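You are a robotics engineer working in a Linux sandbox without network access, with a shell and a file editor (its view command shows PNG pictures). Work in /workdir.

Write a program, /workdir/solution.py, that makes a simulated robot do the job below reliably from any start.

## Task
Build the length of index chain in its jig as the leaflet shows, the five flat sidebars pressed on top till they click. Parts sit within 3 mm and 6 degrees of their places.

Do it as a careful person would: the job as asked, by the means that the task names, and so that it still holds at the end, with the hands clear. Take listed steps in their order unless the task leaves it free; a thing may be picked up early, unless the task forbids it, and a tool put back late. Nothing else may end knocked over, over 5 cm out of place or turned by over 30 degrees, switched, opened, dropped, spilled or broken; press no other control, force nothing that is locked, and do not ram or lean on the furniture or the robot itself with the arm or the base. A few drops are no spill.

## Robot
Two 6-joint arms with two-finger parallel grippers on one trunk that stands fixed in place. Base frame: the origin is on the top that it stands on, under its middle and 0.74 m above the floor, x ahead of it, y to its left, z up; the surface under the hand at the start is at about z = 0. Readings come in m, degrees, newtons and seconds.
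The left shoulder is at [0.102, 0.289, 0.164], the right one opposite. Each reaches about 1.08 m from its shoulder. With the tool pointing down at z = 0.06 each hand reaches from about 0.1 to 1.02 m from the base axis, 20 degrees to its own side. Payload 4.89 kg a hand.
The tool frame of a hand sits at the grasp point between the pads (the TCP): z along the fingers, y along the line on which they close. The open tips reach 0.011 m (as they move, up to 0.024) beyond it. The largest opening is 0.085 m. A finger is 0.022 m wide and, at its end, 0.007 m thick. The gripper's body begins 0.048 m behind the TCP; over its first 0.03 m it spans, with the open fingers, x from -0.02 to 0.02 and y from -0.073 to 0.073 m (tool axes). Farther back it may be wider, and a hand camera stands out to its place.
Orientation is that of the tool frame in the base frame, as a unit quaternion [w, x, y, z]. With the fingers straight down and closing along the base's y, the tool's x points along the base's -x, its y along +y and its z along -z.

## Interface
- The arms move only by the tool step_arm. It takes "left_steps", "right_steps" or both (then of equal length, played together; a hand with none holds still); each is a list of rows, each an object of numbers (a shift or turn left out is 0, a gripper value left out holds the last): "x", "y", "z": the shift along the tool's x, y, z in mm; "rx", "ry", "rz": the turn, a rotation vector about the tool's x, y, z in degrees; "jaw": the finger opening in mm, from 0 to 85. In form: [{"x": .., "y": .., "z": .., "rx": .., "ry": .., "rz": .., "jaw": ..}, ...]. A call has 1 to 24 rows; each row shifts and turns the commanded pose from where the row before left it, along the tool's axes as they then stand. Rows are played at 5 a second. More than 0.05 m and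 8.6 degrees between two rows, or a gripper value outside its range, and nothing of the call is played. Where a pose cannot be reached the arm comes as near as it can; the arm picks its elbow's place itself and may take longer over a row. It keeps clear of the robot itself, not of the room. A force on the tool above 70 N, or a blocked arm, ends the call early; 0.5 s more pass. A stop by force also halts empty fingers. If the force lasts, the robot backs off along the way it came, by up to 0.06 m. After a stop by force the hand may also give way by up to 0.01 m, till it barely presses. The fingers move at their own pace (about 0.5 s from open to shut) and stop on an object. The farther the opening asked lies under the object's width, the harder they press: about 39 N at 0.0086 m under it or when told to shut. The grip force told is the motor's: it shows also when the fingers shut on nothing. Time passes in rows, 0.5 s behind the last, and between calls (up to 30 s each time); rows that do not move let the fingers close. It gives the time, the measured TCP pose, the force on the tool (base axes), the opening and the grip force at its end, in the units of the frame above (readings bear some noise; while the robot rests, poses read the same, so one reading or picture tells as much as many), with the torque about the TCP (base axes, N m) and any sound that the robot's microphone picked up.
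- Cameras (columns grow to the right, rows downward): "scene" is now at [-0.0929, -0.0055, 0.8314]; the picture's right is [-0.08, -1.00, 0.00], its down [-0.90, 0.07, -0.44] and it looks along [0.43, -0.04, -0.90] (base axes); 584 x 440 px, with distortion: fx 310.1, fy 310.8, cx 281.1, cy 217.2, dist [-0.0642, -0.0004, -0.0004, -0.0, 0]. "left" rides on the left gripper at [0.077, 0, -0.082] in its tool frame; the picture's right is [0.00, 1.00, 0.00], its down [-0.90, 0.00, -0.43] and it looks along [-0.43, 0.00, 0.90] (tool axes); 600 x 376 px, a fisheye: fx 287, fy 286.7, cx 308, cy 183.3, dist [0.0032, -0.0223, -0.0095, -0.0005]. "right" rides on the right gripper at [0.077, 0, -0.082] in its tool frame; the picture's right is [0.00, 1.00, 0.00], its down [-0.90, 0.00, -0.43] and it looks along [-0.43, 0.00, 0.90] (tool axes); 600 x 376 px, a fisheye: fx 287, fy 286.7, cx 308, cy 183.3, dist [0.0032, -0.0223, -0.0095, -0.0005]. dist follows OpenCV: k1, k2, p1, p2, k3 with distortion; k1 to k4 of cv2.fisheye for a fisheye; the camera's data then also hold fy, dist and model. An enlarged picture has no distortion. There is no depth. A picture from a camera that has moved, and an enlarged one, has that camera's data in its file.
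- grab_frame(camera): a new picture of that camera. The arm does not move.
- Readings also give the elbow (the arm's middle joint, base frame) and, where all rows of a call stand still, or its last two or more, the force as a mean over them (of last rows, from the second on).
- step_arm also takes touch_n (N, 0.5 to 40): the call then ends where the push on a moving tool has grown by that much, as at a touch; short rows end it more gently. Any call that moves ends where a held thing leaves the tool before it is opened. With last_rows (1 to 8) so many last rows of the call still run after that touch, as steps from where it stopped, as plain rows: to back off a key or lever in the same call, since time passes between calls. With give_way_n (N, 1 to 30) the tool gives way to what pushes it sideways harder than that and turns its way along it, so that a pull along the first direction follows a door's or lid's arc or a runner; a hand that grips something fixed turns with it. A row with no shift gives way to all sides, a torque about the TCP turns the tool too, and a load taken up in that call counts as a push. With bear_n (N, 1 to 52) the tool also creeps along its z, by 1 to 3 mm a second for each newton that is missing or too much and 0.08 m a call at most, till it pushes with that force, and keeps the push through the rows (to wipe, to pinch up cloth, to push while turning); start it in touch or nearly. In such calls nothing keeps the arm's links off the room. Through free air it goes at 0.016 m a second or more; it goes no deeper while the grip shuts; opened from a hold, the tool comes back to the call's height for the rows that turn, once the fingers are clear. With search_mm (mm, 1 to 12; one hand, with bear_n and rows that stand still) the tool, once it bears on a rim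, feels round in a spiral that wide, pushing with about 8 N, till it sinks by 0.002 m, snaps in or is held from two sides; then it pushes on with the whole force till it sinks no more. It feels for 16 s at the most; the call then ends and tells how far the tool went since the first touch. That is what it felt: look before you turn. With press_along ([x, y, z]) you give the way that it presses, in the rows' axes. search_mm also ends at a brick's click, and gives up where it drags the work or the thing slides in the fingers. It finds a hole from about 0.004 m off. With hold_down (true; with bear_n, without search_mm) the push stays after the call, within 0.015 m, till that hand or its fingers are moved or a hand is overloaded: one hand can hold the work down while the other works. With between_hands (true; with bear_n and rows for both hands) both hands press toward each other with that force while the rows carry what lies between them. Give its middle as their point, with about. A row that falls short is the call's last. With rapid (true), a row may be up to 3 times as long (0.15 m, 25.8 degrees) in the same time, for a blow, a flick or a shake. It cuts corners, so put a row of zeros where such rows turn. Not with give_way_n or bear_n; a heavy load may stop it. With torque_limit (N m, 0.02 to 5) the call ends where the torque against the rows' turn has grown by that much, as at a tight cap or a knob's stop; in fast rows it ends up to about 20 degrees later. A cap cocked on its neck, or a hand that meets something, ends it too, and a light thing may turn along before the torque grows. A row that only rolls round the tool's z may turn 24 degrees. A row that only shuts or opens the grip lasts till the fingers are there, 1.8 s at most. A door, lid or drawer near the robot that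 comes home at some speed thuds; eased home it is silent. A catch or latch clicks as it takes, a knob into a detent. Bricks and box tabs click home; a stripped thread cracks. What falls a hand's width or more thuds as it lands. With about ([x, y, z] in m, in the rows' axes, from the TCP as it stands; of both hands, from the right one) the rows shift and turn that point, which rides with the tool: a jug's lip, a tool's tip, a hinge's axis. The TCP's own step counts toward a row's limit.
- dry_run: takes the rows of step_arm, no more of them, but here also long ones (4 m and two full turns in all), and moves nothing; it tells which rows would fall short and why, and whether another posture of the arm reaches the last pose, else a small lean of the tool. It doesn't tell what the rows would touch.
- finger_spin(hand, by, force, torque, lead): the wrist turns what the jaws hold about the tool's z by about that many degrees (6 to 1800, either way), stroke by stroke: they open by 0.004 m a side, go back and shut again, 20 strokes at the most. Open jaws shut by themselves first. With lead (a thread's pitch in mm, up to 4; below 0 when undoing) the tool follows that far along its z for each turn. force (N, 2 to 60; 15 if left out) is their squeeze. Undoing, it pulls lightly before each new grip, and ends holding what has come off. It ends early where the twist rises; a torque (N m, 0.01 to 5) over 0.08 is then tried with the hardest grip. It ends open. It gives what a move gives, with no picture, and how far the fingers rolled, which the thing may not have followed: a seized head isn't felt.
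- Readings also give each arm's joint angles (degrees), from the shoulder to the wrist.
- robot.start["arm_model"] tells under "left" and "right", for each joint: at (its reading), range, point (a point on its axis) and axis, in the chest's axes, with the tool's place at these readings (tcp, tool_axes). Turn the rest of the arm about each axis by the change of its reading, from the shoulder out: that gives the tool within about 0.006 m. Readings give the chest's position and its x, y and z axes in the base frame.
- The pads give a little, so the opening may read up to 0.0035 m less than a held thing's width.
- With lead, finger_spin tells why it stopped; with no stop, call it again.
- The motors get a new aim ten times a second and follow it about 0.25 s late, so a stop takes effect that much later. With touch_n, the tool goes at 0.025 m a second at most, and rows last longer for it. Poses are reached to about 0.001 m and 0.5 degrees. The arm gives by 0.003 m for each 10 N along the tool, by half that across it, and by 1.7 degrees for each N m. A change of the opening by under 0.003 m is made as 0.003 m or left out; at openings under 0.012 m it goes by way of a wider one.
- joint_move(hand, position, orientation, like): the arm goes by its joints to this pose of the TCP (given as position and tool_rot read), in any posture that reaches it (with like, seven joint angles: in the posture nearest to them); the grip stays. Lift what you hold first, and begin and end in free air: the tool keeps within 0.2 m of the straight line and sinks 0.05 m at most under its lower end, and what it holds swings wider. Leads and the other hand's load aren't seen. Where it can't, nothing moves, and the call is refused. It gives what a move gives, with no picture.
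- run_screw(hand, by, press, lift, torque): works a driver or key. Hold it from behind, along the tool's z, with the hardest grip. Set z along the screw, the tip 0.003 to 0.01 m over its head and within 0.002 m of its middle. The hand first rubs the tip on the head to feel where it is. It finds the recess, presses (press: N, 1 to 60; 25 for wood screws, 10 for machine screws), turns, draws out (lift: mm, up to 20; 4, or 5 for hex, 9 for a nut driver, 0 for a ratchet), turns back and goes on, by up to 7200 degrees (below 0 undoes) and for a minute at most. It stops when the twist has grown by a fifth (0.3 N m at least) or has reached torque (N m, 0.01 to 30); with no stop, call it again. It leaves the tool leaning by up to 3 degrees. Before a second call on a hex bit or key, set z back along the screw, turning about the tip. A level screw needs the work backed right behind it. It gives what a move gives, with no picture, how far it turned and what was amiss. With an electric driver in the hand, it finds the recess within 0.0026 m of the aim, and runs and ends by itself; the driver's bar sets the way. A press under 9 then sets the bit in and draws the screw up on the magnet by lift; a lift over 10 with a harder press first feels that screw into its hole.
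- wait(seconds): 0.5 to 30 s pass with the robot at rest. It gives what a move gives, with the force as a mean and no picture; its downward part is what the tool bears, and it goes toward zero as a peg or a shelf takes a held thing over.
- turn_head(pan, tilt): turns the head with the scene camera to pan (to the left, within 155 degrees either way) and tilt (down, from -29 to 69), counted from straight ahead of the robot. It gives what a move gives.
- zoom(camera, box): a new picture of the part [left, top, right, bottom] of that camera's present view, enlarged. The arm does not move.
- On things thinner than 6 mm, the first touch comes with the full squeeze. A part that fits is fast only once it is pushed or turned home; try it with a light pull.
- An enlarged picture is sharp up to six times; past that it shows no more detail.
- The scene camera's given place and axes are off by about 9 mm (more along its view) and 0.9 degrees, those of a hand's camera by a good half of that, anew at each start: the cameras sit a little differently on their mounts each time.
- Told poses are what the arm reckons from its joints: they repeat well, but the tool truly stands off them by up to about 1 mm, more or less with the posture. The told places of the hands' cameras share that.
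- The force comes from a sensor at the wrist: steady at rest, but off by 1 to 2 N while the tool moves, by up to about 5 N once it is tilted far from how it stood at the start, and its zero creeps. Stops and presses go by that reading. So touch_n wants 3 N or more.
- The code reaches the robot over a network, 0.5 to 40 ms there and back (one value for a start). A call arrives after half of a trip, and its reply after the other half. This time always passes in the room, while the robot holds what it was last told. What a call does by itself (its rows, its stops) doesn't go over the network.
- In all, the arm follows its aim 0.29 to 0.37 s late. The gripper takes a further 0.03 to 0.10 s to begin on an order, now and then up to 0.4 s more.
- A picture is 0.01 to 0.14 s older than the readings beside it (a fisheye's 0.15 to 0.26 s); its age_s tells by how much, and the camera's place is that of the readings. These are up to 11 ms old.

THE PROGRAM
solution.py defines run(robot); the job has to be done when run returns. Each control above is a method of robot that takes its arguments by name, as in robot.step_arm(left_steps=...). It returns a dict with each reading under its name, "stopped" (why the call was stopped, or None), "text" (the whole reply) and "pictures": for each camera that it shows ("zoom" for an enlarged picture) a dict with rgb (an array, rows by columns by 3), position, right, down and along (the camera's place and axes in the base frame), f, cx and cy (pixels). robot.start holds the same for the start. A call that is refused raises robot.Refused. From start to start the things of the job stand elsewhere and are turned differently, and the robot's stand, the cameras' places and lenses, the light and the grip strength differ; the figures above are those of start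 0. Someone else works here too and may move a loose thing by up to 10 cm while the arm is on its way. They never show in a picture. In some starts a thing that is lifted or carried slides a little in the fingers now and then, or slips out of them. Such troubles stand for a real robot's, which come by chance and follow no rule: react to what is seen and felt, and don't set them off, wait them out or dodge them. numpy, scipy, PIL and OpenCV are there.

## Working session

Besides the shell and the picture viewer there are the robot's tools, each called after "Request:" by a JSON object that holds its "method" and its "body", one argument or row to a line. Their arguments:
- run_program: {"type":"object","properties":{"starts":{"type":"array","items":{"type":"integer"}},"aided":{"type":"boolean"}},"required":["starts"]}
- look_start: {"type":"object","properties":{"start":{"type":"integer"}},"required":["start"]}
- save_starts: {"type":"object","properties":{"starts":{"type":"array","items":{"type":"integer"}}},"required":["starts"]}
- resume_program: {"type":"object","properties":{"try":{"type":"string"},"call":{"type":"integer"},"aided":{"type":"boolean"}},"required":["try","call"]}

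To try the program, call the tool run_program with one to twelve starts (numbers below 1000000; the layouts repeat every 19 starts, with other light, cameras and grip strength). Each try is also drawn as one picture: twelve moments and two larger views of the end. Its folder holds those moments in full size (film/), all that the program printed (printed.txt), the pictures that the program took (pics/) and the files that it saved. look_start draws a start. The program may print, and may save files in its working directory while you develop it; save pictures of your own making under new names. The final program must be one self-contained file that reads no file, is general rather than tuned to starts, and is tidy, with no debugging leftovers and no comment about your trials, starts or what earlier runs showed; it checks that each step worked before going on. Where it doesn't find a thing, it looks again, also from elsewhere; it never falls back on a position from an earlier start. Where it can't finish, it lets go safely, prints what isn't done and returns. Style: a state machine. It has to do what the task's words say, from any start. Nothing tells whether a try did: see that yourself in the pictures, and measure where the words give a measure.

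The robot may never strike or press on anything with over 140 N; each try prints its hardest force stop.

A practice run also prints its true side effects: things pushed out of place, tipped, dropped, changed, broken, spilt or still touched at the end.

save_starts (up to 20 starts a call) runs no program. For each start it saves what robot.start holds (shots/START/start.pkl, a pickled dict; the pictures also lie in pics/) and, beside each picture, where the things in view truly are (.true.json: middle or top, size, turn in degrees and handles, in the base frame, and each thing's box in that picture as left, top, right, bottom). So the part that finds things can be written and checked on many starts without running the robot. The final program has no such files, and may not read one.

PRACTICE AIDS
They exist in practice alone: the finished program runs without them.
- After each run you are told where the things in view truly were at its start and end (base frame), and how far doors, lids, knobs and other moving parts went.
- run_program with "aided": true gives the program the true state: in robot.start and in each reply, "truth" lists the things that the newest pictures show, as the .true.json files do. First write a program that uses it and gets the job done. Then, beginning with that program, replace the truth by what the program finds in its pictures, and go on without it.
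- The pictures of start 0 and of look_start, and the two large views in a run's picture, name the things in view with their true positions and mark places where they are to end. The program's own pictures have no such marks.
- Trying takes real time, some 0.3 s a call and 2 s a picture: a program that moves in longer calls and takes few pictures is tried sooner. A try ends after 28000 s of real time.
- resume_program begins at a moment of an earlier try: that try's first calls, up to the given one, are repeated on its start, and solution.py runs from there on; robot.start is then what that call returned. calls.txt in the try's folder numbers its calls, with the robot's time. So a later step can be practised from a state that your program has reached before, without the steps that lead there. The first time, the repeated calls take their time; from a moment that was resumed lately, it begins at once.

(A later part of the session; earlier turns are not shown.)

```bash
cd /workdir; ls; cat src/a_head.py; cat src/b_view.py
```

```text
dev
pics
runs
shots
solution.py
src
start0
tmp
"""Build the index chain in its jig.

Lengths are in mm, angles in degrees, forces in N. A pose is [x, y, z, yaw, pitch] in the
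base frame. A part's pose is that of the middle of its underside, with x along its length.
"""
import itertools
from dataclasses import dataclass, field

import cv2
import numpy as np
from scipy.ndimage import gaussian_filter1d
from scipy.optimize import least_squares
from scipy.spatial.transform import Rotation

PITCH = 63.5
HALF = PITCH / 2
PLATE = 4.8             # thickness of all plates
RIM = 15.0              # half the width of all plates
BUSH = 28.7             # height of a bushed sidebar
PIN = 43.4              # height of a pin link
NEST = 12.0             # height of the jig's face
POST = 41.8             # height of the jig's two end posts
RAIL = 14.0             # height of the rails on which the flat sidebars wait


# ---------------------------------------------------------------- geometry

def wrap(angle, period=360.0):
    return (angle + period / 2) % period - period / 2


def heading(vector):
    return np.degrees(np.arctan2(vector[1], vector[0]))


def unit(angle):
    return np.array([np.cos(np.radians(angle)), np.sin(np.radians(angle))])


def turned(yaw, pitch=0.0, roll=0.0):
    return Rotation.from_euler("ZYX", [yaw, pitch, roll], degrees=True).as_matrix()


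def tool_axes(pose):
    """Fingers down, closing across the yaw; the camera is on the side that the yaw points from."""
    return turned(*pose[3:]) * [-1, 1, -1]


def placed(pose, points):
    return np.asarray(points, float) @ turned(*pose[3:]).T + pose[:3]


def local(pose, points):
    return (np.asarray(points, float) - pose[:3]) @ turned(*pose[3:])


def at(point, z, yaw, pitch=0.0):
    return np.array([point[0], point[1], z, yaw, pitch], float)


# ---------------------------------------------------------------- shapes
# An outline is an array with one row for each sample: place (3), direction (3), and the sign of
# the change in brightness to the right of that direction (0 where either may be met).

def arc(x, y, z, radius, count, span=(0, 360), sign=0):
    angles = np.radians(span[0] + (span[1] - span[0]) * (np.arange(count) + 0.5) / count)
    c, s, one = np.cos(angles), np.sin(angles), np.ones(count)
    return np.stack([x + radius * c, y + radius * s, z * one, -s, c, 0 * one, sign * one], 1)


def edge(start, end, count, sign=0):
    start, end = np.array(start, float), np.array(end, float)
    points = start + (np.arange(count)[:, None] + 0.5) / count * (end - start)
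    way = np.append((end - start) / np.linalg.norm(end - start), sign)
    return np.hstack([points, np.tile(way, (count, 1))])


def stadium(x, z, radius, half=HALF, sign=0):
    return np.vstack([arc(x + half, 0, z, radius, 18, (-90, 90), sign),
                      edge((x + half, radius, z), (x - half, radius, z), 16, sign),
                      arc(x - half, 0, z, radius, 18, (90, 270), sign),
                      edge((x - half, -radius, z), (x + half, -radius, z), 16, sign)])


def rectangle(x, y, z, half_x, half_y, spacing):
    corners = [(x + i * half_x, y + j * half_y, z) for i, j in ((-1, -1), (1, -1), (1, 1), (-1, 1))]
    counts = [max(2, int(2 * half / spacing)) for half in (half_x, half_y)]
    return np.vstack([edge(corners[i], corners[(i + 1) % 4], counts[i % 2]) for i in range(4)])


def pair(z, radius, sign=0):
    return np.vstack([arc(x, 0, z, radius, 28, sign=sign) for x in (-HALF, HALF)])


def moved(pose, outline):
    axes = turned(*pose[3:]).T
    return np.hstack([outline[:, :3] @ axes + pose[:3], outline[:, 3:6] @ axes, outline[:, 6:]])


@dataclass(frozen=True, eq=False)
class Kind:
    name: str
    outline: np.ndarray
    width: float
    height: float
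    half: float = HALF      # from the middle to each pin or hole


PIN_LINK = Kind("pin link", np.vstack([stadium(0, PLATE, 14.8), pair(PIN, 3.55)]), 30, PIN)
BUSHED = Kind("bushed sidebar",
              np.vstack([stadium(0, PLATE, RIM), pair(BUSH, 5.0, 1), pair(BUSH, 6.1)]), 30, BUSH)
ROLLER = Kind("roller", np.vstack([arc(0, 0, 18.4, 19.85, 72), arc(0, 0, 18.4, 9.05, 40, sign=1)]),
              39.7, 18.4, 0.0)
INNER = Kind("inner sidebar", np.vstack([stadium(0, PLATE, RIM), pair(PLATE, 7.2)]), 30, PLATE)
OUTER = Kind("outer sidebar", np.vstack([stadium(0, PLATE, RIM), pair(PLATE, 5.0)]), 30, PLATE)

# The jig's x runs from the lugged link, which is already in it, toward the empty nest.
JOINTS = np.array([[(i - 2.5) * PITCH, 0.0] for i in range(6)])
JIG_MARKS = np.vstack(
    [stadium(PITCH + 0.2, NEST + 0.5, 14.35, 31.6, -1), stadium(PITCH + 0.2, NEST + 0.5, 12.55, 31.6, 1)]
    + [rectangle(x, y, NEST + 4.7, 8.1, 2.52, 3.2) for x in JOINTS[1:5, 0] for y in (-19.6, 19.6)]
    + [arc(x, 0, POST, 3.55, 24) for x in JOINTS[[0, 5], 0]])
JIG_RIM = rectangle(0, -7.15, NEST - 0.8, 185, 42, 12)


# ---------------------------------------------------------------- pictures

class View:
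    """A picture, with the camera's place corrected by its mount (a shift and a turn, camera axes)."""

    def __init__(self, picture, mount, anchor=None):
        self.image = picture["rgb"].astype(np.float32)
        self.size = np.array(self.image.shape[1::-1])
        self.told = Rotation.from_matrix(
            np.column_stack([picture[k] for k in ("right", "down", "along")])).as_matrix()
        self.anchor = np.array(picture["position"]) * 1000 if anchor is None else anchor
        self.focal = np.array([picture["f"], picture.get("fy", picture["f"])])
        self.centre = np.array([picture["cx"], picture["cy"]])
        self.lens, self.dist = picture.get("model"), picture.get("dist")
        self.remount(mount)

    def remount(self, mount):
        self.place = self.anchor + self.told @ mount[:3]
        self.axes = self.told @ Rotation.from_rotvec(mount[3:], degrees=True).as_matrix()

    def project(self, points):
        ray = (points - self.place) @ self.axes
        flat = ray[..., :2] / np.maximum(ray[..., 2:], 1e-3)
        radius = np.maximum(np.linalg.norm(flat, axis=-1, keepdims=True), 1e-9)
        if self.lens == "fisheye":
            angle = np.arctan(radius)
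            bent = angle * np.polyval([*self.dist[::-1], 1], angle ** 2)
            flat = flat * np.where(angle < 1.1, bent / radius, 1.0)
        elif self.lens is not None:
            flat = flat * np.polyval([*self.dist[1::-1], 1], np.minimum(radius ** 2, 3.0))
        return flat * self.focal + self.centre

    def shows(self, pixels, margin=0):
        return ((pixels > margin) & (pixels < self.size - 1 - margin)).all(-1)

    def sample(self, pixels, blend=cv2.INTER_LINEAR):
        return cv2.remap(self.image, np.clip(pixels, -9, 9999).astype(np.float32), None, blend)

    def normals(self, outline):
        pixels = self.project(outline[:, :3])
        along = self.project(outline[:, :3] + 0.1 * outline[:, 3:6]) - pixels
        along /= np.linalg.norm(along, axis=1, keepdims=True) + 1e-12
        return pixels, along, along[:, ::-1] * [-1, 1]

    def edges(self, outline, reach):
        """The edge nearest to each sample, within reach pixels: pixel, normal and weight."""
        pixels, along, normal = self.normals(outline)
        steps = np.arange(-reach - 3, reach + 3.01, 0.5)
        across = pixels[:, None] + steps[:, None] * normal[:, None]
        profile = np.mean([self.sample(across + k * along[:, None], cv2.INTER_CUBIC)
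                           for k in (-1, 0, 1)], 0)
        slope = 2 * gaussian_filter1d(profile, 2.0, axis=1, order=1)
        sign = outline[:, 6:]
        strength = np.where(sign == 0, np.sqrt((slope ** 2).mean(2)), np.maximum(slope.mean(2) * sign, 0))
        peak = np.zeros(strength.shape, bool)
        peak[:, 6:-6] = (strength[:, 6:-6] >= strength[:, 5:-7]) & (strength[:, 6:-6] > strength[:, 7:-5])
        merit = peak * np.sqrt(strength) * np.exp(-0.5 * (steps / (0.8 * reach)) ** 2)
        rows, best = np.arange(len(outline)), np.clip(merit.argmax(1), 1, len(steps) - 2)
        before, top, after = (strength[rows, best + k] for k in (-1, 0, 1))
        offset = steps[best] + np.clip(0.25 * (before - after) / np.minimum(before - 2 * top + after, -1e-6), -1, 1)
        found = (merit[rows, best] > 0) & (top > 1.0) & self.shows(pixels, reach + 4)
        return pixels + offset[:, None] * normal, normal, found * np.minimum(top / 6, 1)

    def misses(self, outline, edges):
        pixels, normal, weight = edges
        return ((self.project(outline[:, :3]) - pixels) * normal).sum(1) * weight

    def support(self, outline):
        """The share of the outline in view that lies on a clear edge."""
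        pixels, normal, weight = self.edges(outline, 3.0)
        expected = self.project(outline[:, :3])
        on_edge = (weight > 0.3) & (np.abs(((expected - pixels) * normal).sum(1)) < 1.2)
        return on_edge.sum() / max(self.shows(expected, 7).sum(), 0.5 * len(outline))

    def best_of(self, outline, poses, blur):
        """The pose at which the outline lies on the most edges that run its way."""
        smooth = cv2.GaussianBlur(self.image, (0, 0), blur)
        gx, gy = (cv2.Sobel(smooth, -1, *order) * blur / 8 for order in ((1, 0), (0, 1)))
        slopes = [gx * unit(a)[0] + gy * unit(a)[1] for a in np.arange(0, 180, 22.5)]
        maps = np.stack([np.sqrt((s ** 2).mean(2)) for s in slopes])
        maps = maps / (maps + 5.0)
        poses = np.asarray(poses, float)
        scores = np.zeros(len(poses))
        turns, group = np.unique(poses[:, 3:], axis=0, return_inverse=True)
        for index, turn in enumerate(turns):
            members = np.flatnonzero(group.ravel() == index)
            middle = poses[members, :3].mean(0)
            shape = moved(np.concatenate([middle, turn]), outline)
            ways = np.round(heading(self.normals(shape)[2].T) / 22.5).astype(int) % 8
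            pixels = self.project(shape[:, :3] + (poses[members, :3] - middle)[:, None])
            column, row = np.moveaxis(np.clip(np.round(pixels), 0, self.size - 1).astype(int), -1, 0)
            scores[members] = (maps[ways, row, column] * self.shows(pixels)).sum(1)
        return poses[scores.argmax()]


def adjust(start, spread, sightings, reaches=(6, 4, 2.5, 2.5)):
    """Fit numbers, known to within their spread, so that outlines fall on the pictures' edges.

    sightings(numbers) gives a list of (view, outline in the base frame).
    """
    start, spread = np.array(start, float), np.array(spread, float)
    scaled = np.zeros(len(start))
    for reach in reaches:
        edges = [view.edges(outline, reach) for view, outline in sightings(start + scaled * spread)]

        def errors(trial):
            misses = np.concatenate([view.misses(outline, found) for (view, outline), found
                                     in zip(sightings(start + trial * spread), edges)]) / (reach / 6)
            return np.append(np.sign(misses) * np.sqrt(np.log1p(misses ** 2)), 2 * trial)

        scaled = least_squares(errors, scaled, max_nfev=12).x
    return start + scaled * spread


def grid(pose, spans, steps):
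    """All poses around one, in the given steps out to the given spans."""
    ranges = [np.arange(-int(span / step), int(span / step) + 1) * step for span, step in zip(spans, steps)]
    return pose + np.stack(np.meshgrid(*ranges, indexing="ij"), -1).reshape(-1, len(pose))


def fit_resting(view, kind, guess, span, turn, rise=0.7, lean=0.01):
    """The pose of a part that lies within span and turn of the guess, and its support."""
    turn = turn if kind.half else 0
    poses = grid(guess, (span, span, rise, turn, 0), (1, 1, 2, 2, 1))
    rough = np.append(view.best_of(kind.outline[::2], poses, 2.5), 0)
    pose = adjust(rough, (3, 3, rise, 3, lean, lean), lambda p: [(view, moved(p, kind.outline))])
    return pose, view.support(moved(pose, kind.outline))
```

```bash
cd /workdir; cat src/c_arm.py; cat dev/exp1.py; cat dev/rec.py
```

```text
# ---------------------------------------------------------------- arms

class Setback(Exception):
    """A step did not work out; the state machine decides how to go on."""


def tip_reach(opening):
    """How far the finger tips stand beyond the tool's grasp point."""
    return 24.2 - 13.2 * ((opening - 12) / 73) ** 2


def rows_through(poses):
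    """The step_arm rows that lead from the first pose through the others."""
    rows = []
    for here, there in zip(poses, poses[1:]):
        axes = tool_axes(here)
        shift = axes.T @ (there[:3] - here[:3])
        turn = Rotation.from_matrix(axes.T @ tool_axes(there)).as_rotvec(degrees=True)
        rows.append(dict(zip(("x", "y", "z", "rx", "ry", "rz"), map(float, (*shift, *turn)))))
    return rows


class Link:
    """The robot, with its latest readings."""

    def __init__(self, robot):
        self.robot = robot
        self.readings = dict(robot.start)

    def call(self, control, **arguments):
        try:
            reply = getattr(self.robot, control)(**arguments)
        except self.robot.Refused as refusal:
            raise Setback(f"{control} was refused: {refusal}") from refusal
        self.readings.update(reply)
        return reply


class Arm:
    UPPER, FORE, OFFSET, WRIST, HAND = 425.0, 392.0, 134.0, 100.0, 242.0
    TWIST_LIMIT = 171.0

    def __init__(self, link, name):
        self.link, self.name = link, name
        self.side = 1 if name == "right" else -1
        start = link.robot.start
        self.base = (np.array(start["arm_model"][name]["point"][0]) + start["chest position"]) * 1000
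        self.aim = self.pose()
        self.wide = View(start["pictures"][name], np.zeros(6))
        self.mount = np.append(self.wide.told.T @ (self.wide.place - self.aim[:3]), np.zeros(3))
        self.camera_turn = tool_axes(self.aim).T @ self.wide.told
        self.jig = None

    def reading(self, what):
        return self.link.readings[f"{self.name}_{what}"]

    def pose(self):
        """The measured pose, with the roll as a sixth number."""
        axes = Rotation.from_quat(np.roll(self.reading("tool_rot"), -1)).as_matrix() * [-1, 1, -1]
        return np.append(np.array(self.reading("position")) * 1000,
                         Rotation.from_matrix(axes).as_euler("ZYX", degrees=True))

    def opening(self):
        return self.reading("opening") * 1000

    def frame(self, pose):
        """The wrist's middle, the arm's bearing and the normal of its plane."""
        wrist = pose[:3] - self.HAND * tool_axes(pose)[:, 2]
        out = wrist[:2] - self.base[:2]
        bearing = heading(out) - self.side * np.degrees(np.arcsin(min(self.OFFSET / np.linalg.norm(out), 1)))
        return wrist, bearing, np.append(unit(bearing + 90 * self.side), 0)

    def twist(self, pose):
        """The angle of the last joint."""
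        return wrap(self.side * (self.frame(pose)[1] - pose[3]))

    def path(self, start, goal, curved=False):
        """Poses one row apart, straight or curving round the base, within the last joint's range."""
        ends = np.array([start[:5], goal[:5]])
        ends[:, 3] = self.twist(start), self.twist(goal)
        if curved:
            out = ends[:, :2] - self.base[:2]
            ends[:, 0] = np.linalg.norm(out, axis=1)
            ends[:, 1] = wrap(heading(out.T) + 30 * self.side) - 30 * self.side

        def between(share):
            pose = ends[0] + share * (ends[1] - ends[0])
            if curved:
                pose[:2] = self.base[:2] + pose[0] * unit(pose[1])
            twist = pose[3]
            pose[3] = self.frame(at(pose, 0, 0))[1] - self.side * twist
            for _ in range(4 if pose[4] else 0):
                pose[3] = self.frame(pose)[1] - self.side * twist
            return pose

        fine = np.array([start[:5], *map(between, np.linspace(0, 1, 41)[1:-1]), goal[:5]])
        change = np.diff(fine, axis=0)
        effort = np.maximum(np.linalg.norm(change[:, :3], axis=1) / 42,
                            np.hypot(wrap(change[:, 3]), change[:, 4]) / 7.5)
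        done = np.append(0, np.cumsum(effort + 1e-9))
        shares = np.interp(np.linspace(0, done[-1], int(done[-1]) + 2), done, np.linspace(0, 1, 41))
        return [between(share) for share in shares[1:-1]] + [np.array(goal[:5])]

    def can_follow(self, poses):
        """Whether the robot itself lets the arm go through these poses from where it stands."""
        stride = -(-len(poses) // 24)
        rows = rows_through([self.aim] + poses[::-1][::stride][::-1])
        return "short" not in self.link.call("dry_run", **{f"{self.name}_steps": rows})["text"]

    def play(self, poses, jaw=None, settle=0, **options):
        """Go through the poses. Gives the last reply, which tells of any stop."""
        poses = [self.aim] + list(poses)
        poses += [poses[-1]] * settle
        for first in range(0, len(poses) - 1, 24):
            stretch = poses[first:first + 25]
            rows = rows_through(stretch)
            if jaw is not None:
                rows[0]["jaw"] = float(jaw)
            reply = self.link.call("step_arm", **{f"{self.name}_steps": rows}, **options)
            self.aim = np.array(stretch[-1], float)
            if reply["stopped"] or options.get("bear_n"):
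                self.aim[2] = self.pose()[2]
            if self.astray():
                self.aim = self.pose()
                if not reply["stopped"]:
                    raise Setback(f"the {self.name} arm fell short")
            if reply["stopped"]:
                break
        return reply

    def astray(self):
        pose = self.pose()
        return (np.linalg.norm(pose[:3] - self.aim[:3]) > 4
                or np.abs(wrap(pose[3:5] - self.aim[3:5])).max() > 2)

    def follow(self, poses, jaw=None):
        """Go through free air and come to rest."""
        stopped = self.play(poses, jaw, settle=2)["stopped"]
        if stopped:
            raise Setback(stopped)
        self.aim[:3] += 0.3 * (self.pose()[:3] - self.aim[:3])

    def go(self, goal, jaw=None):
        self.follow(self.path(self.aim, goal), jaw)

    def rise(self, z, jaw=None):
        if z > self.aim[2]:
            self.go(at(self.aim, z, *self.aim[3:5]), jaw)

    def home_in(self, goal, tolerance=0.35):
        """Bring the measured place to the goal; the joints move in small jumps."""
        self.go(goal)
        for _ in range(4):
            error = self.pose()[:2] - goal[:2]
            if np.linalg.norm(error) < tolerance:
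                break
            self.play([self.aim[:5] - at(0.7 * error, 0, 0)], settle=1)

    def lower(self, z, force, slow_from=None, jaw=None):
        """Go straight down to z, slowly below slow_from. True if a touch ended it."""
        top = self.aim[2]
        knee = min(top, z + 6 if slow_from is None else slow_from)
        heights = np.concatenate([np.linspace(a, b, int((a - b) / step) + 2)[1:]
                                  for a, b, step in ((top, knee, 5.0), (knee, z, 1.6)) if a > b] or [[z]])
        poses = [at(self.aim, height, *self.aim[3:5]) for height in heights]
        return bool(self.play(poses, jaw, touch_n=force)["stopped"])

    def set_jaw(self, opening):
        self.play([self.aim], opening)

    def look(self, points=None):
        """A picture from the hand's camera, enlarged to the points if any are given."""
        if points is None:
            picture = self.link.call("grab_frame", camera=self.name)["pictures"][self.name]
        else:
            pose = self.pose()
            self.wide.told, self.wide.anchor = tool_axes(pose) @ self.camera_turn, pose[:3]
            self.wide.remount(self.mount)
            picture = enlarge(self.link, self.name, self.wide, points)
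        return View(picture, self.mount, self.pose()[:3])


def enlarge(link, camera, wide, points):
    pixels = wide.project(np.asarray(points))
    low = np.clip(pixels.min(0), 0, wide.size - 61)
    high = np.clip(pixels.max(0), low + 60, wide.size - 1)
    return link.call("zoom", camera=camera, box=[int(v) for v in (*low, *high)])["pictures"]["zoom"]


def box(pose, half_x, half_y, height):
    return placed(pose, list(itertools.product((-half_x, 0, half_x), (-half_y, 0, half_y), (0, height))))

np.set_printoptions(precision=2,suppress=True,linewidth=200)
def calibrate(arm,guess):
    views=[];roughs=[]
    model=np.vstack([JIG_MARKS,JIG_RIM])
    for x,yaw in((60,0),(0,90),(0,180)):
        arm.go(at(placed(guess,[x,0,0]),115,guess[3]+yaw),jaw=85)
        v=arm.look(box(at(placed(guess,[{0:40,90:30,180:50}[yaw],0,0]),0,guess[3]),110,50,20)); views.append(v)
        roughs.append(v.best_of(model[::2],grid(guess,(12,12,9,2,0),(1.5,1.5,3,1,1)),2.5))
    roughs=[adjust(r,(3,3,3,1,.5),lambda p:[(v,moved(p,JIG_MARKS))]) for v,r in zip(views,roughs)]
    print(np.array(roughs),[v.support(moved(p,JIG_MARKS)) for v,p in zip(views,roughs)])
    targets=[v.project(moved(p,JIG_MARKS)[:,:3]) for v,p in zip(views,roughs)]
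    m0=arm.mount.copy()
    def sight(n):
        for v in views: v.remount(n[:6])
        return [(v,moved(at(n[6:],0,n[8]),JIG_MARKS)) for v in views]
    start=np.concatenate([m0,guess[[0,1,3]]]); spread=np.array([6,6,6,.6,.6,.6,20,20,3])
    n=start+spread*least_squares(lambda t:np.concatenate([((v.project(o[:,:3])-q)*v.shows(q)[:,None]).ravel() for (v,o),q in zip(sight(start+t*spread),targets)]+[t]),np.zeros(9)).x
    n=adjust(n,spread,sight,(3,2.5))
    arm.mount=n[:6]; arm.jig=at(n[6:],0,n[8]); print('cal',arm.name,n[:6]-m0,arm.jig,[v.support(o) for v,o in sight(n)])
def fit_held(arm,kind,guess):
    tool=arm.pose()
    def world(p): return np.concatenate([placed(tool,p[:3]),Rotation.from_matrix(turned(*tool[3:])@turned(*p[3:])).as_euler('ZYX',degrees=True)])
    w=world(guess)
    view=arm.look(box(w,kind.half+kind.width/2+10,kind.width/2+5,kind.height))
    poses=[world(p) for p in grid(guess,(6,0,4,0,6,0),(1,1,1,1,2,1))]
    r=view.best_of(kind.outline[::2],poses,2.5)
    rough=np.concatenate([local(tool,r[:3]),[0,r[4]-tool[4],0]])
    p=adjust(rough,(3,1,3,1 if kind.half else .01,3,1),lambda p:[(view,moved(world(p),kind.outline))])
    print('  held',p,'support',view.support(moved(world(p),kind.outline)))
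    return p
def run(robot):
    link=Link(robot); R,L=Arm(link,'right'),Arm(link,'left')
    truth=robot.start['truth']; jig=at([340,-20],0,-90)
    def park(a):
        a.rise(250); g=at(a.base[:2]+420*unit(-a.side*150),300,-a.side*150); p=a.path(a.aim,g,True); assert a.can_follow(p); a.follow(p)
    def unpark(a):
        g=at([400,-a.side*300],200,0); p=a.path(a.aim,g,True); assert a.can_follow(p); a.follow(p)
    R.go(at([400,-300],250,0)); park(R)
    L.go(at([400,200],200,0)); calibrate(L,jig)
    todo={k:[t for t in truth if t['name'].endswith(k.name)] for k in(PIN_LINK,BUSHED,ROLLER,INNER,OUTER)}
    def do(arm,kind,t,x,seat,entry):
        print(kind.name,t['centre'],'t',link.readings['time_s'])
        z0=RAIL if kind in(INNER,OUTER) else 0
        part=at(np.array(t['centre'])*1000,z0,t['yaw'])
        yaws=[part[3],part[3]+180] if kind.half else [arm.frame(part)[1]+k for k in(0,45,-45,90,-90)]
        yaws.sort(key=lambda y:abs(arm.twist(at(part,0,y))))
        jaw=kind.width+12
        for y in yaws:
            p=arm.path(arm.aim,at(part,105,y))
            if arm.can_follow(p+[at(part,25+z0,y)]): break
        else: print('NO WAY'); return
        arm.follow(p+arm.path(p[-1],at(part,80,y)),jaw)
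        v=arm.look(box(part,kind.half+kind.width/2+10,kind.width/2+10,kind.height))
        pose,sup=fit_resting(v,kind,part,6,4); print('  seen',pose,sup)
        if kind.half: y=y+wrap(pose[3]-y,180)
        arm.home_in(at(pose,z0+tip_reach(jaw)+max(kind.height*0,25),y),.6)
        if z0: t=arm.lower(z0-3+tip_reach(jaw),4)
        elif kind is ROLLER: t=arm.lower(3+tip_reach(jaw),4)
        else: t=arm.lower(-4+tip_reach(jaw),4,slow_from=tip_reach(jaw)+5)
        print('  touch',t,'tip',arm.pose()[2]-tip_reach(jaw),arm.reading('ft_force'))
        if t: arm.play([arm.aim+at([0,0],1.4,0)])
        arm.set_jaw(0); print('  grip',arm.opening(),arm.reading('grasp_force'),arm.reading('ft_force'))
        held=np.concatenate([local(arm.pose(),pose[:3]),[0,0,0]])
        arm.rise(100)
        tgt=placed(arm.jig,[x,0,0])
        y=min((arm.jig[3],arm.jig[3]+180),key=lambda y:abs(arm.twist(at(tgt,0,y))))
        arm.follow(arm.path(arm.aim,at(tgt,100,y))+[at(tgt,max(entry,55)+6-held[2],y)])
        print('  guess',held,arm.opening()); held=fit_held(arm,kind,held)
        def tool_for(z):
            g=at(tgt,z,y-held[3],-held[4]); g[:3]-=turned(*g[3:])@held[:3]; return g
        arm.home_in(tool_for(entry+2.5)); print('  hover err',arm.pose()[:5]-tool_for(entry+2.5))
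        t=arm.lower(tool_for(seat-2)[2],7,slow_from=999)
        print('  insert',t,'bottom',arm.pose()[2]+held[2],'seat',seat,arm.reading('ft_force'),arm.reading('ft_torque'),arm.pose()[:2]-tool_for(0)[:2],[l for l in link.readings['text'].split('\n') if 'sound' in l or 'hear' in l or 'click' in l])
        arm.set_jaw(kind.width+10); arm.rise(100)
        v=arm.look(box(at(tgt,seat,y),kind.half+kind.width/2+15,kind.width/2+15,kind.height))
        pose,sup=fit_resting(v,kind,at(tgt,seat+1,y),3,2,4,3); print('  placed',local(arm.jig,pose[:3])-[x,0,seat],wrap(pose[3]-y,180),pose[4:],sup)
        if z0:
            arm.go(at(tgt,seat+PLATE+24+12,y),jaw=0); arm.set_jaw(0)
            t=arm.lower(seat+PLATE+24-2,5); print('  on top',t,arm.pose()[2]-24-PLATE-seat)
            for f in(15,30,50):
                rep=arm.play([arm.aim]*8,bear_n=f); print('  bear',f,arm.pose()[2]-24-PLATE-seat,arm.reading('ft_force'),rep['stopped'],[l for l in rep['text'].split('\n') if not l.startswith(('left','right','chest','head','time'))],[k for k in rep if not k.startswith(('left','right','chest','head','time'))])
            arm.rise(100,jaw=50)
            v=arm.look(box(at(tgt,seat,y),kind.half+kind.width/2+15,kind.width/2+15,kind.height))
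            pose,sup=fit_resting(v,kind,at(tgt,seat+1,y),3,2,4,3); print('  pressed',local(arm.jig,pose[:3])-[x,0,seat],wrap(pose[3]-y,180),pose[4:],sup)
    do(L,PIN_LINK,todo[PIN_LINK][0],PITCH,NEST,NEST+PLATE+3)
    park(L); unpark(R); calibrate(R,jig)
    for t,x in zip(todo[BUSHED],(-127,127,0)): do(R,BUSHED,t,x,NEST+PLATE,NEST+PIN)
    far=[t for t in todo[ROLLER] if t['centre'][1]>.4]; near=[t for t in todo[ROLLER] if t not in far]
    for t,i in zip(near,range(1,6)): do(R,ROLLER,t,JOINTS[i,0],NEST+2*PLATE,NEST+PIN if i<5 else NEST+PLATE+BUSH)
    park(R); unpark(L); do(L,ROLLER,far[0],JOINTS[0,0],NEST+2*PLATE,NEST+PLATE+BUSH); park(L); unpark(R)
    do(R,INNER,todo[INNER][2],0,NEST+BUSH,NEST+PIN)
    do(R,OUTER,todo[OUTER][0],PITCH,NEST+BUSH+PLATE,NEST+PIN) if 0 else None


import pickle as _pickle
class _Rec:
    def __init__(s,robot): s._r=robot; s.start=robot.start; s.Refused=robot.Refused; s.log=[('start',{},s._thin(robot.start))]
    def _thin(s,rep):
        rep=dict(rep)
        if 'pictures' in rep: rep['pictures']={c:{k:v for k,v in p.items() if k!='rgb'} for c,p in rep['pictures'].items()}
        return rep
    def __getattr__(s,name):
        def f(**k):
            rep=getattr(s._r,name)(**k); s.log.append((name,k,s._thin(rep))); return rep
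        return f
_run=run
def run(robot):
    r=_Rec(robot)
    try: _run(r)
    finally: _pickle.dump(r.log,open('rec.pkl','wb'))
```

```bash
cd /workdir; cat runs/007_start0/printed.txt | head -80; ls runs; cat shots/0/pics/000_scene.true.json | head -80
```

```text
[[339.71 -23.06  -6.08 -89.99  -0.34]
 [342.39 -20.06  -5.76 -90.01   0.05]
 [339.4  -17.19  -5.84 -90.04   0.43]] [np.float64(1.0), np.float64(0.9780701754385965), np.float64(1.0)]
cal left [-0.18  1.37 -6.39  0.41  0.02 -0.08] [339.52 -20.16   0.   -89.94   0.  ] [np.float64(1.0), np.float64(0.9780701754385965), np.float64(1.0)]
pin link [0.518, 0.361, 0.022] t 24.9
  seen [517.97 361.18   0.71   5.27   0.    -0.  ] 0.9596774193548387
  touch True tip 0.22931131544379824 [0.5, 0.4, -0.1]
  grip 29.9 38.7 [-0.2, 0.2, 0.0]
  guess [ -0.3    0.26 -22.79   0.     0.     0.  ] 29.9
  held [ -0.87  -0.08 -22.91   0.06   0.16  -0.13] support 0.8629032258064516
  hover err [ 0.23 -0.94 -0.31 -0.    0.08]
  insert True bottom 15.092821622608906 seat 12.0 [0.1, 0.3, -1.7] [-0.04, 0.01, 0.02] [ 0.03 -0.34] []
  placed [0.77 0.64 0.29] 0.06786670177478982 [-0.17  0.29] 0.9274193548387096
[[339.74 -20.42   1.54 -90.18   0.38]
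 [340.19 -21.1    0.93 -90.21   0.07]
 [340.97 -20.63   1.21 -90.22  -0.51]] [np.float64(0.43636363636363634), np.float64(0.37610619469026546), np.float64(0.40454545454545454)]
cal right [ 1.01 -2.21  0.96 -0.5  -0.06 -0.37] [340.18 -20.48   0.   -89.88   0.  ] [np.float64(0.43636363636363634), np.float64(0.3805309734513274), np.float64(0.40454545454545454)]
bushed sidebar [0.332, 0.269, 0.014] t 84.1
  seen [332.56 268.51   0.43 115.72   0.    -0.  ] 0.8944444444444445
  touch True tip 0.4293113154437975 [0.0, 0.4, 1.3]
  grip 29.9 38.6 [-0.7, 0.5, 1.2]
  guess [  0.21   0.52 -23.28   0.     0.     0.  ] 29.9
  held [  0.04   0.09 -23.19   0.22   0.33  -0.29] support 0.8333333333333334
  hover err [ 0.3  -0.15 -0.39 -0.06 -0.24]
  insert True bottom 17.310174758436403 seat 16.8 [0.5, 0.2, 0.7] [-0.07, 0.04, -0.01] [-0.    0.15] []
  placed [0.07 0.1  0.44] -0.01763653448706748 [ 0.14 -0.05] 0.7277777777777777
bushed sidebar [0.466, 0.023, 0.014] t 113.3
  seen [466.06  22.41   0.67 -10.14  -0.    -0.  ] 0.9611111111111111
  touch True tip 0.6293113154437968 [-0.5, 0.0, 2.1]
  grip 29.9 38.5 [0.3, -0.3, 0.2]
  guess [  0.38   0.18 -22.73   0.     0.     0.  ] 29.9
  held [  0.36   0.1  -23.26   0.17  -0.11  -0.18] support 0.8388888888888889
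  hover err [ 0.26  0.49 -1.06  0.21 -0.27]
  insert True bottom 17.238637651169565 seat 16.8 [-0.2, 0.4, 1.0] [-0.06, -0.05, 0.01] [-0.04 -0.21] []
  placed [ 0.3  -0.18  0.49] 0.11785985621808948 [ 0.04 -0.11] 0.7222222222222222
bushed sidebar [0.158, -0.189, 0.014] t 147.0
  seen [ 158.61 -189.28    0.31   83.33    0.     -0.  ] 0.8722222222222222
Traceback (most recent call last):
  File "solution.py", line 555, in run
    try: _run(r)
         ~~~~^^^
  File "solution.py", line 533, in run
    for t,x in zip(todo[BUSHED],(-127,127,0)): do(R,BUSHED,t,x,NEST+PLATE,NEST+PIN)
                                               ~~^^^^^^^^^^^^^^^^^^^^^^^^^^^^^^^^^^
  File "solution.py", line 505, in do
    else: t=arm.lower(-4+tip_reach(jaw),4,slow_from=tip_reach(jaw)+5)
            ~~~~~~~~~^^^^^^^^^^^^^^^^^^^^^^^^^^^^^^^^^^^^^^^^^^^^^^^^
  File "solution.py", line 420, in lower
    return bool(self.play(poses, jaw, touch_n=force)["stopped"])
                ~~~~~~~~~^^^^^^^^^^^^^^^^^^^^^^^^^^^
  File "solution.py", line 380, in play
    raise Setback(f"the {self.name} arm fell short")
<run_path>.Setback: the right arm fell short
002_start2
003_start0
004_start0
005_start0
006_start0
007_start0
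{"time_s": 0.0, "things": [{"name": "pin link", "centre": [0.518, 0.361, 0.022], "size": [0.094, 0.03, 0.043], "yaw": 5.0, "tilt": 0, "foot_top_z": [0.0, 0.043], "box": [146, 155, 157, 184]}, {"name": "bushed sidebar", "centre": [0.332, 0.269, 0.014], "size": [0.094, 0.03, 0.029], "yaw": 116.0, "tilt": 0, "foot_top_z": [0.0, 0.029], "box": [162, 210, 192, 231]}, {"name": "chain roller", "centre": [0.148, 0.292, 0.009], "size": [0.04, 0.04, 0.018], "yaw": 134.0, "tilt": 0, "foot_top_z": [0.0, 0.018]}, {"name": "chain roller", "centre": [0.473, 0.433, 0.009], "size": [0.04, 0.04, 0.018], "yaw": -155.0, "tilt": 0, "foot_top_z": [0.0, 0.018], "box": [120, 177, 135, 192]}, {"name": "bushed sidebar", "centre": [0.466, 0.023, 0.014], "size": [0.094, 0.03, 0.029], "yaw": -10.0, "tilt": 0, "foot_top_z": [0.0, 0.029], "box": [250, 160, 263, 188]}, {"name": "chain roller", "centre": [0.434, 0.268, 0.009], "size": [0.04, 0.04, 0.018], "yaw": 88.0, "tilt": 0, "foot_top_z": [0.0, 0.018], "box": [171, 183, 186, 197]}, {"name": "chain roller", "centre": [0.197, 0.061, 0.009], "size": [0.04, 0.04, 0.018], "yaw": 153.0, "tilt": 0, "foot_top_z": [0.0, 0.018], "box": [241, 249, 256, 264]}, {"name": "bushed sidebar", "centre": [0.158, -0.189, 0.014], "size": [0.094, 0.03, 0.029], "yaw": 83.0, "tilt": 0, "foot_top_z": [0.0, 0.029], "box": [323, 256, 358, 268]}, {"name": "chain roller", "centre": [0.446, 0.154, 0.009], "size": [0.04, 0.04, 0.018], "yaw": -82.0, "tilt": 0, "foot_top_z": [0.0, 0.018], "box": [208, 176, 222, 190]}, {"name": "chain roller", "centre": [0.523, 0.241, 0.009], "size": [0.04, 0.04, 0.018], "yaw": 73.0, "tilt": 0, "foot_top_z": [0.0, 0.018], "box": [181, 159, 195, 172]}, {"name": "inner sidebar", "centre": [0.165, -0.354, 0.016], "size": [0.094, 0.03, 0.005], "yaw": -96.0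, "tilt": 0, "foot_top_z": [0.014, 0.019], "box": [382, 247, 417, 258]}, {"name": "inner sidebar", "centre": [0.225, -0.36, 0.016], "size": [0.094, 0.03, 0.005], "yaw": -96.0, "tilt": 0, "foot_top_z": [0.014, 0.019], "box": [379, 228, 413, 238]}, {"name": "inner sidebar", "centre": [0.284, -0.366, 0.016], "size": [0.094, 0.03, 0.005], "yaw": -96.0, "tilt": 0, "foot_top_z": [0.014, 0.019], "box": [378, 209, 409, 218]}, {"name": "outer sidebar", "centre": [0.344, -0.372, 0.016], "size": [0.094, 0.03, 0.005], "yaw": -96.0, "tilt": 0, "foot_top_z": [0.014, 0.019], "box": [375, 190, 406, 200]}, {"name": "outer sidebar", "centre": [0.404, -0.378, 0.016], "size": [0.094, 0.03, 0.005], "yaw": -96.0, "tilt": 0, "foot_top_z": [0.014, 0.019], "box": [372, 174, 403, 183]}, {"name": "chain leaflet", "centre": [0.647, -0.017, 0.133], "size": [0.42, 0.193, 0.265], "yaw": -91.0, "tilt": 0, "foot_top_z": [0.0, 0.265], "box": [182, 47, 335, 157]}]}
```

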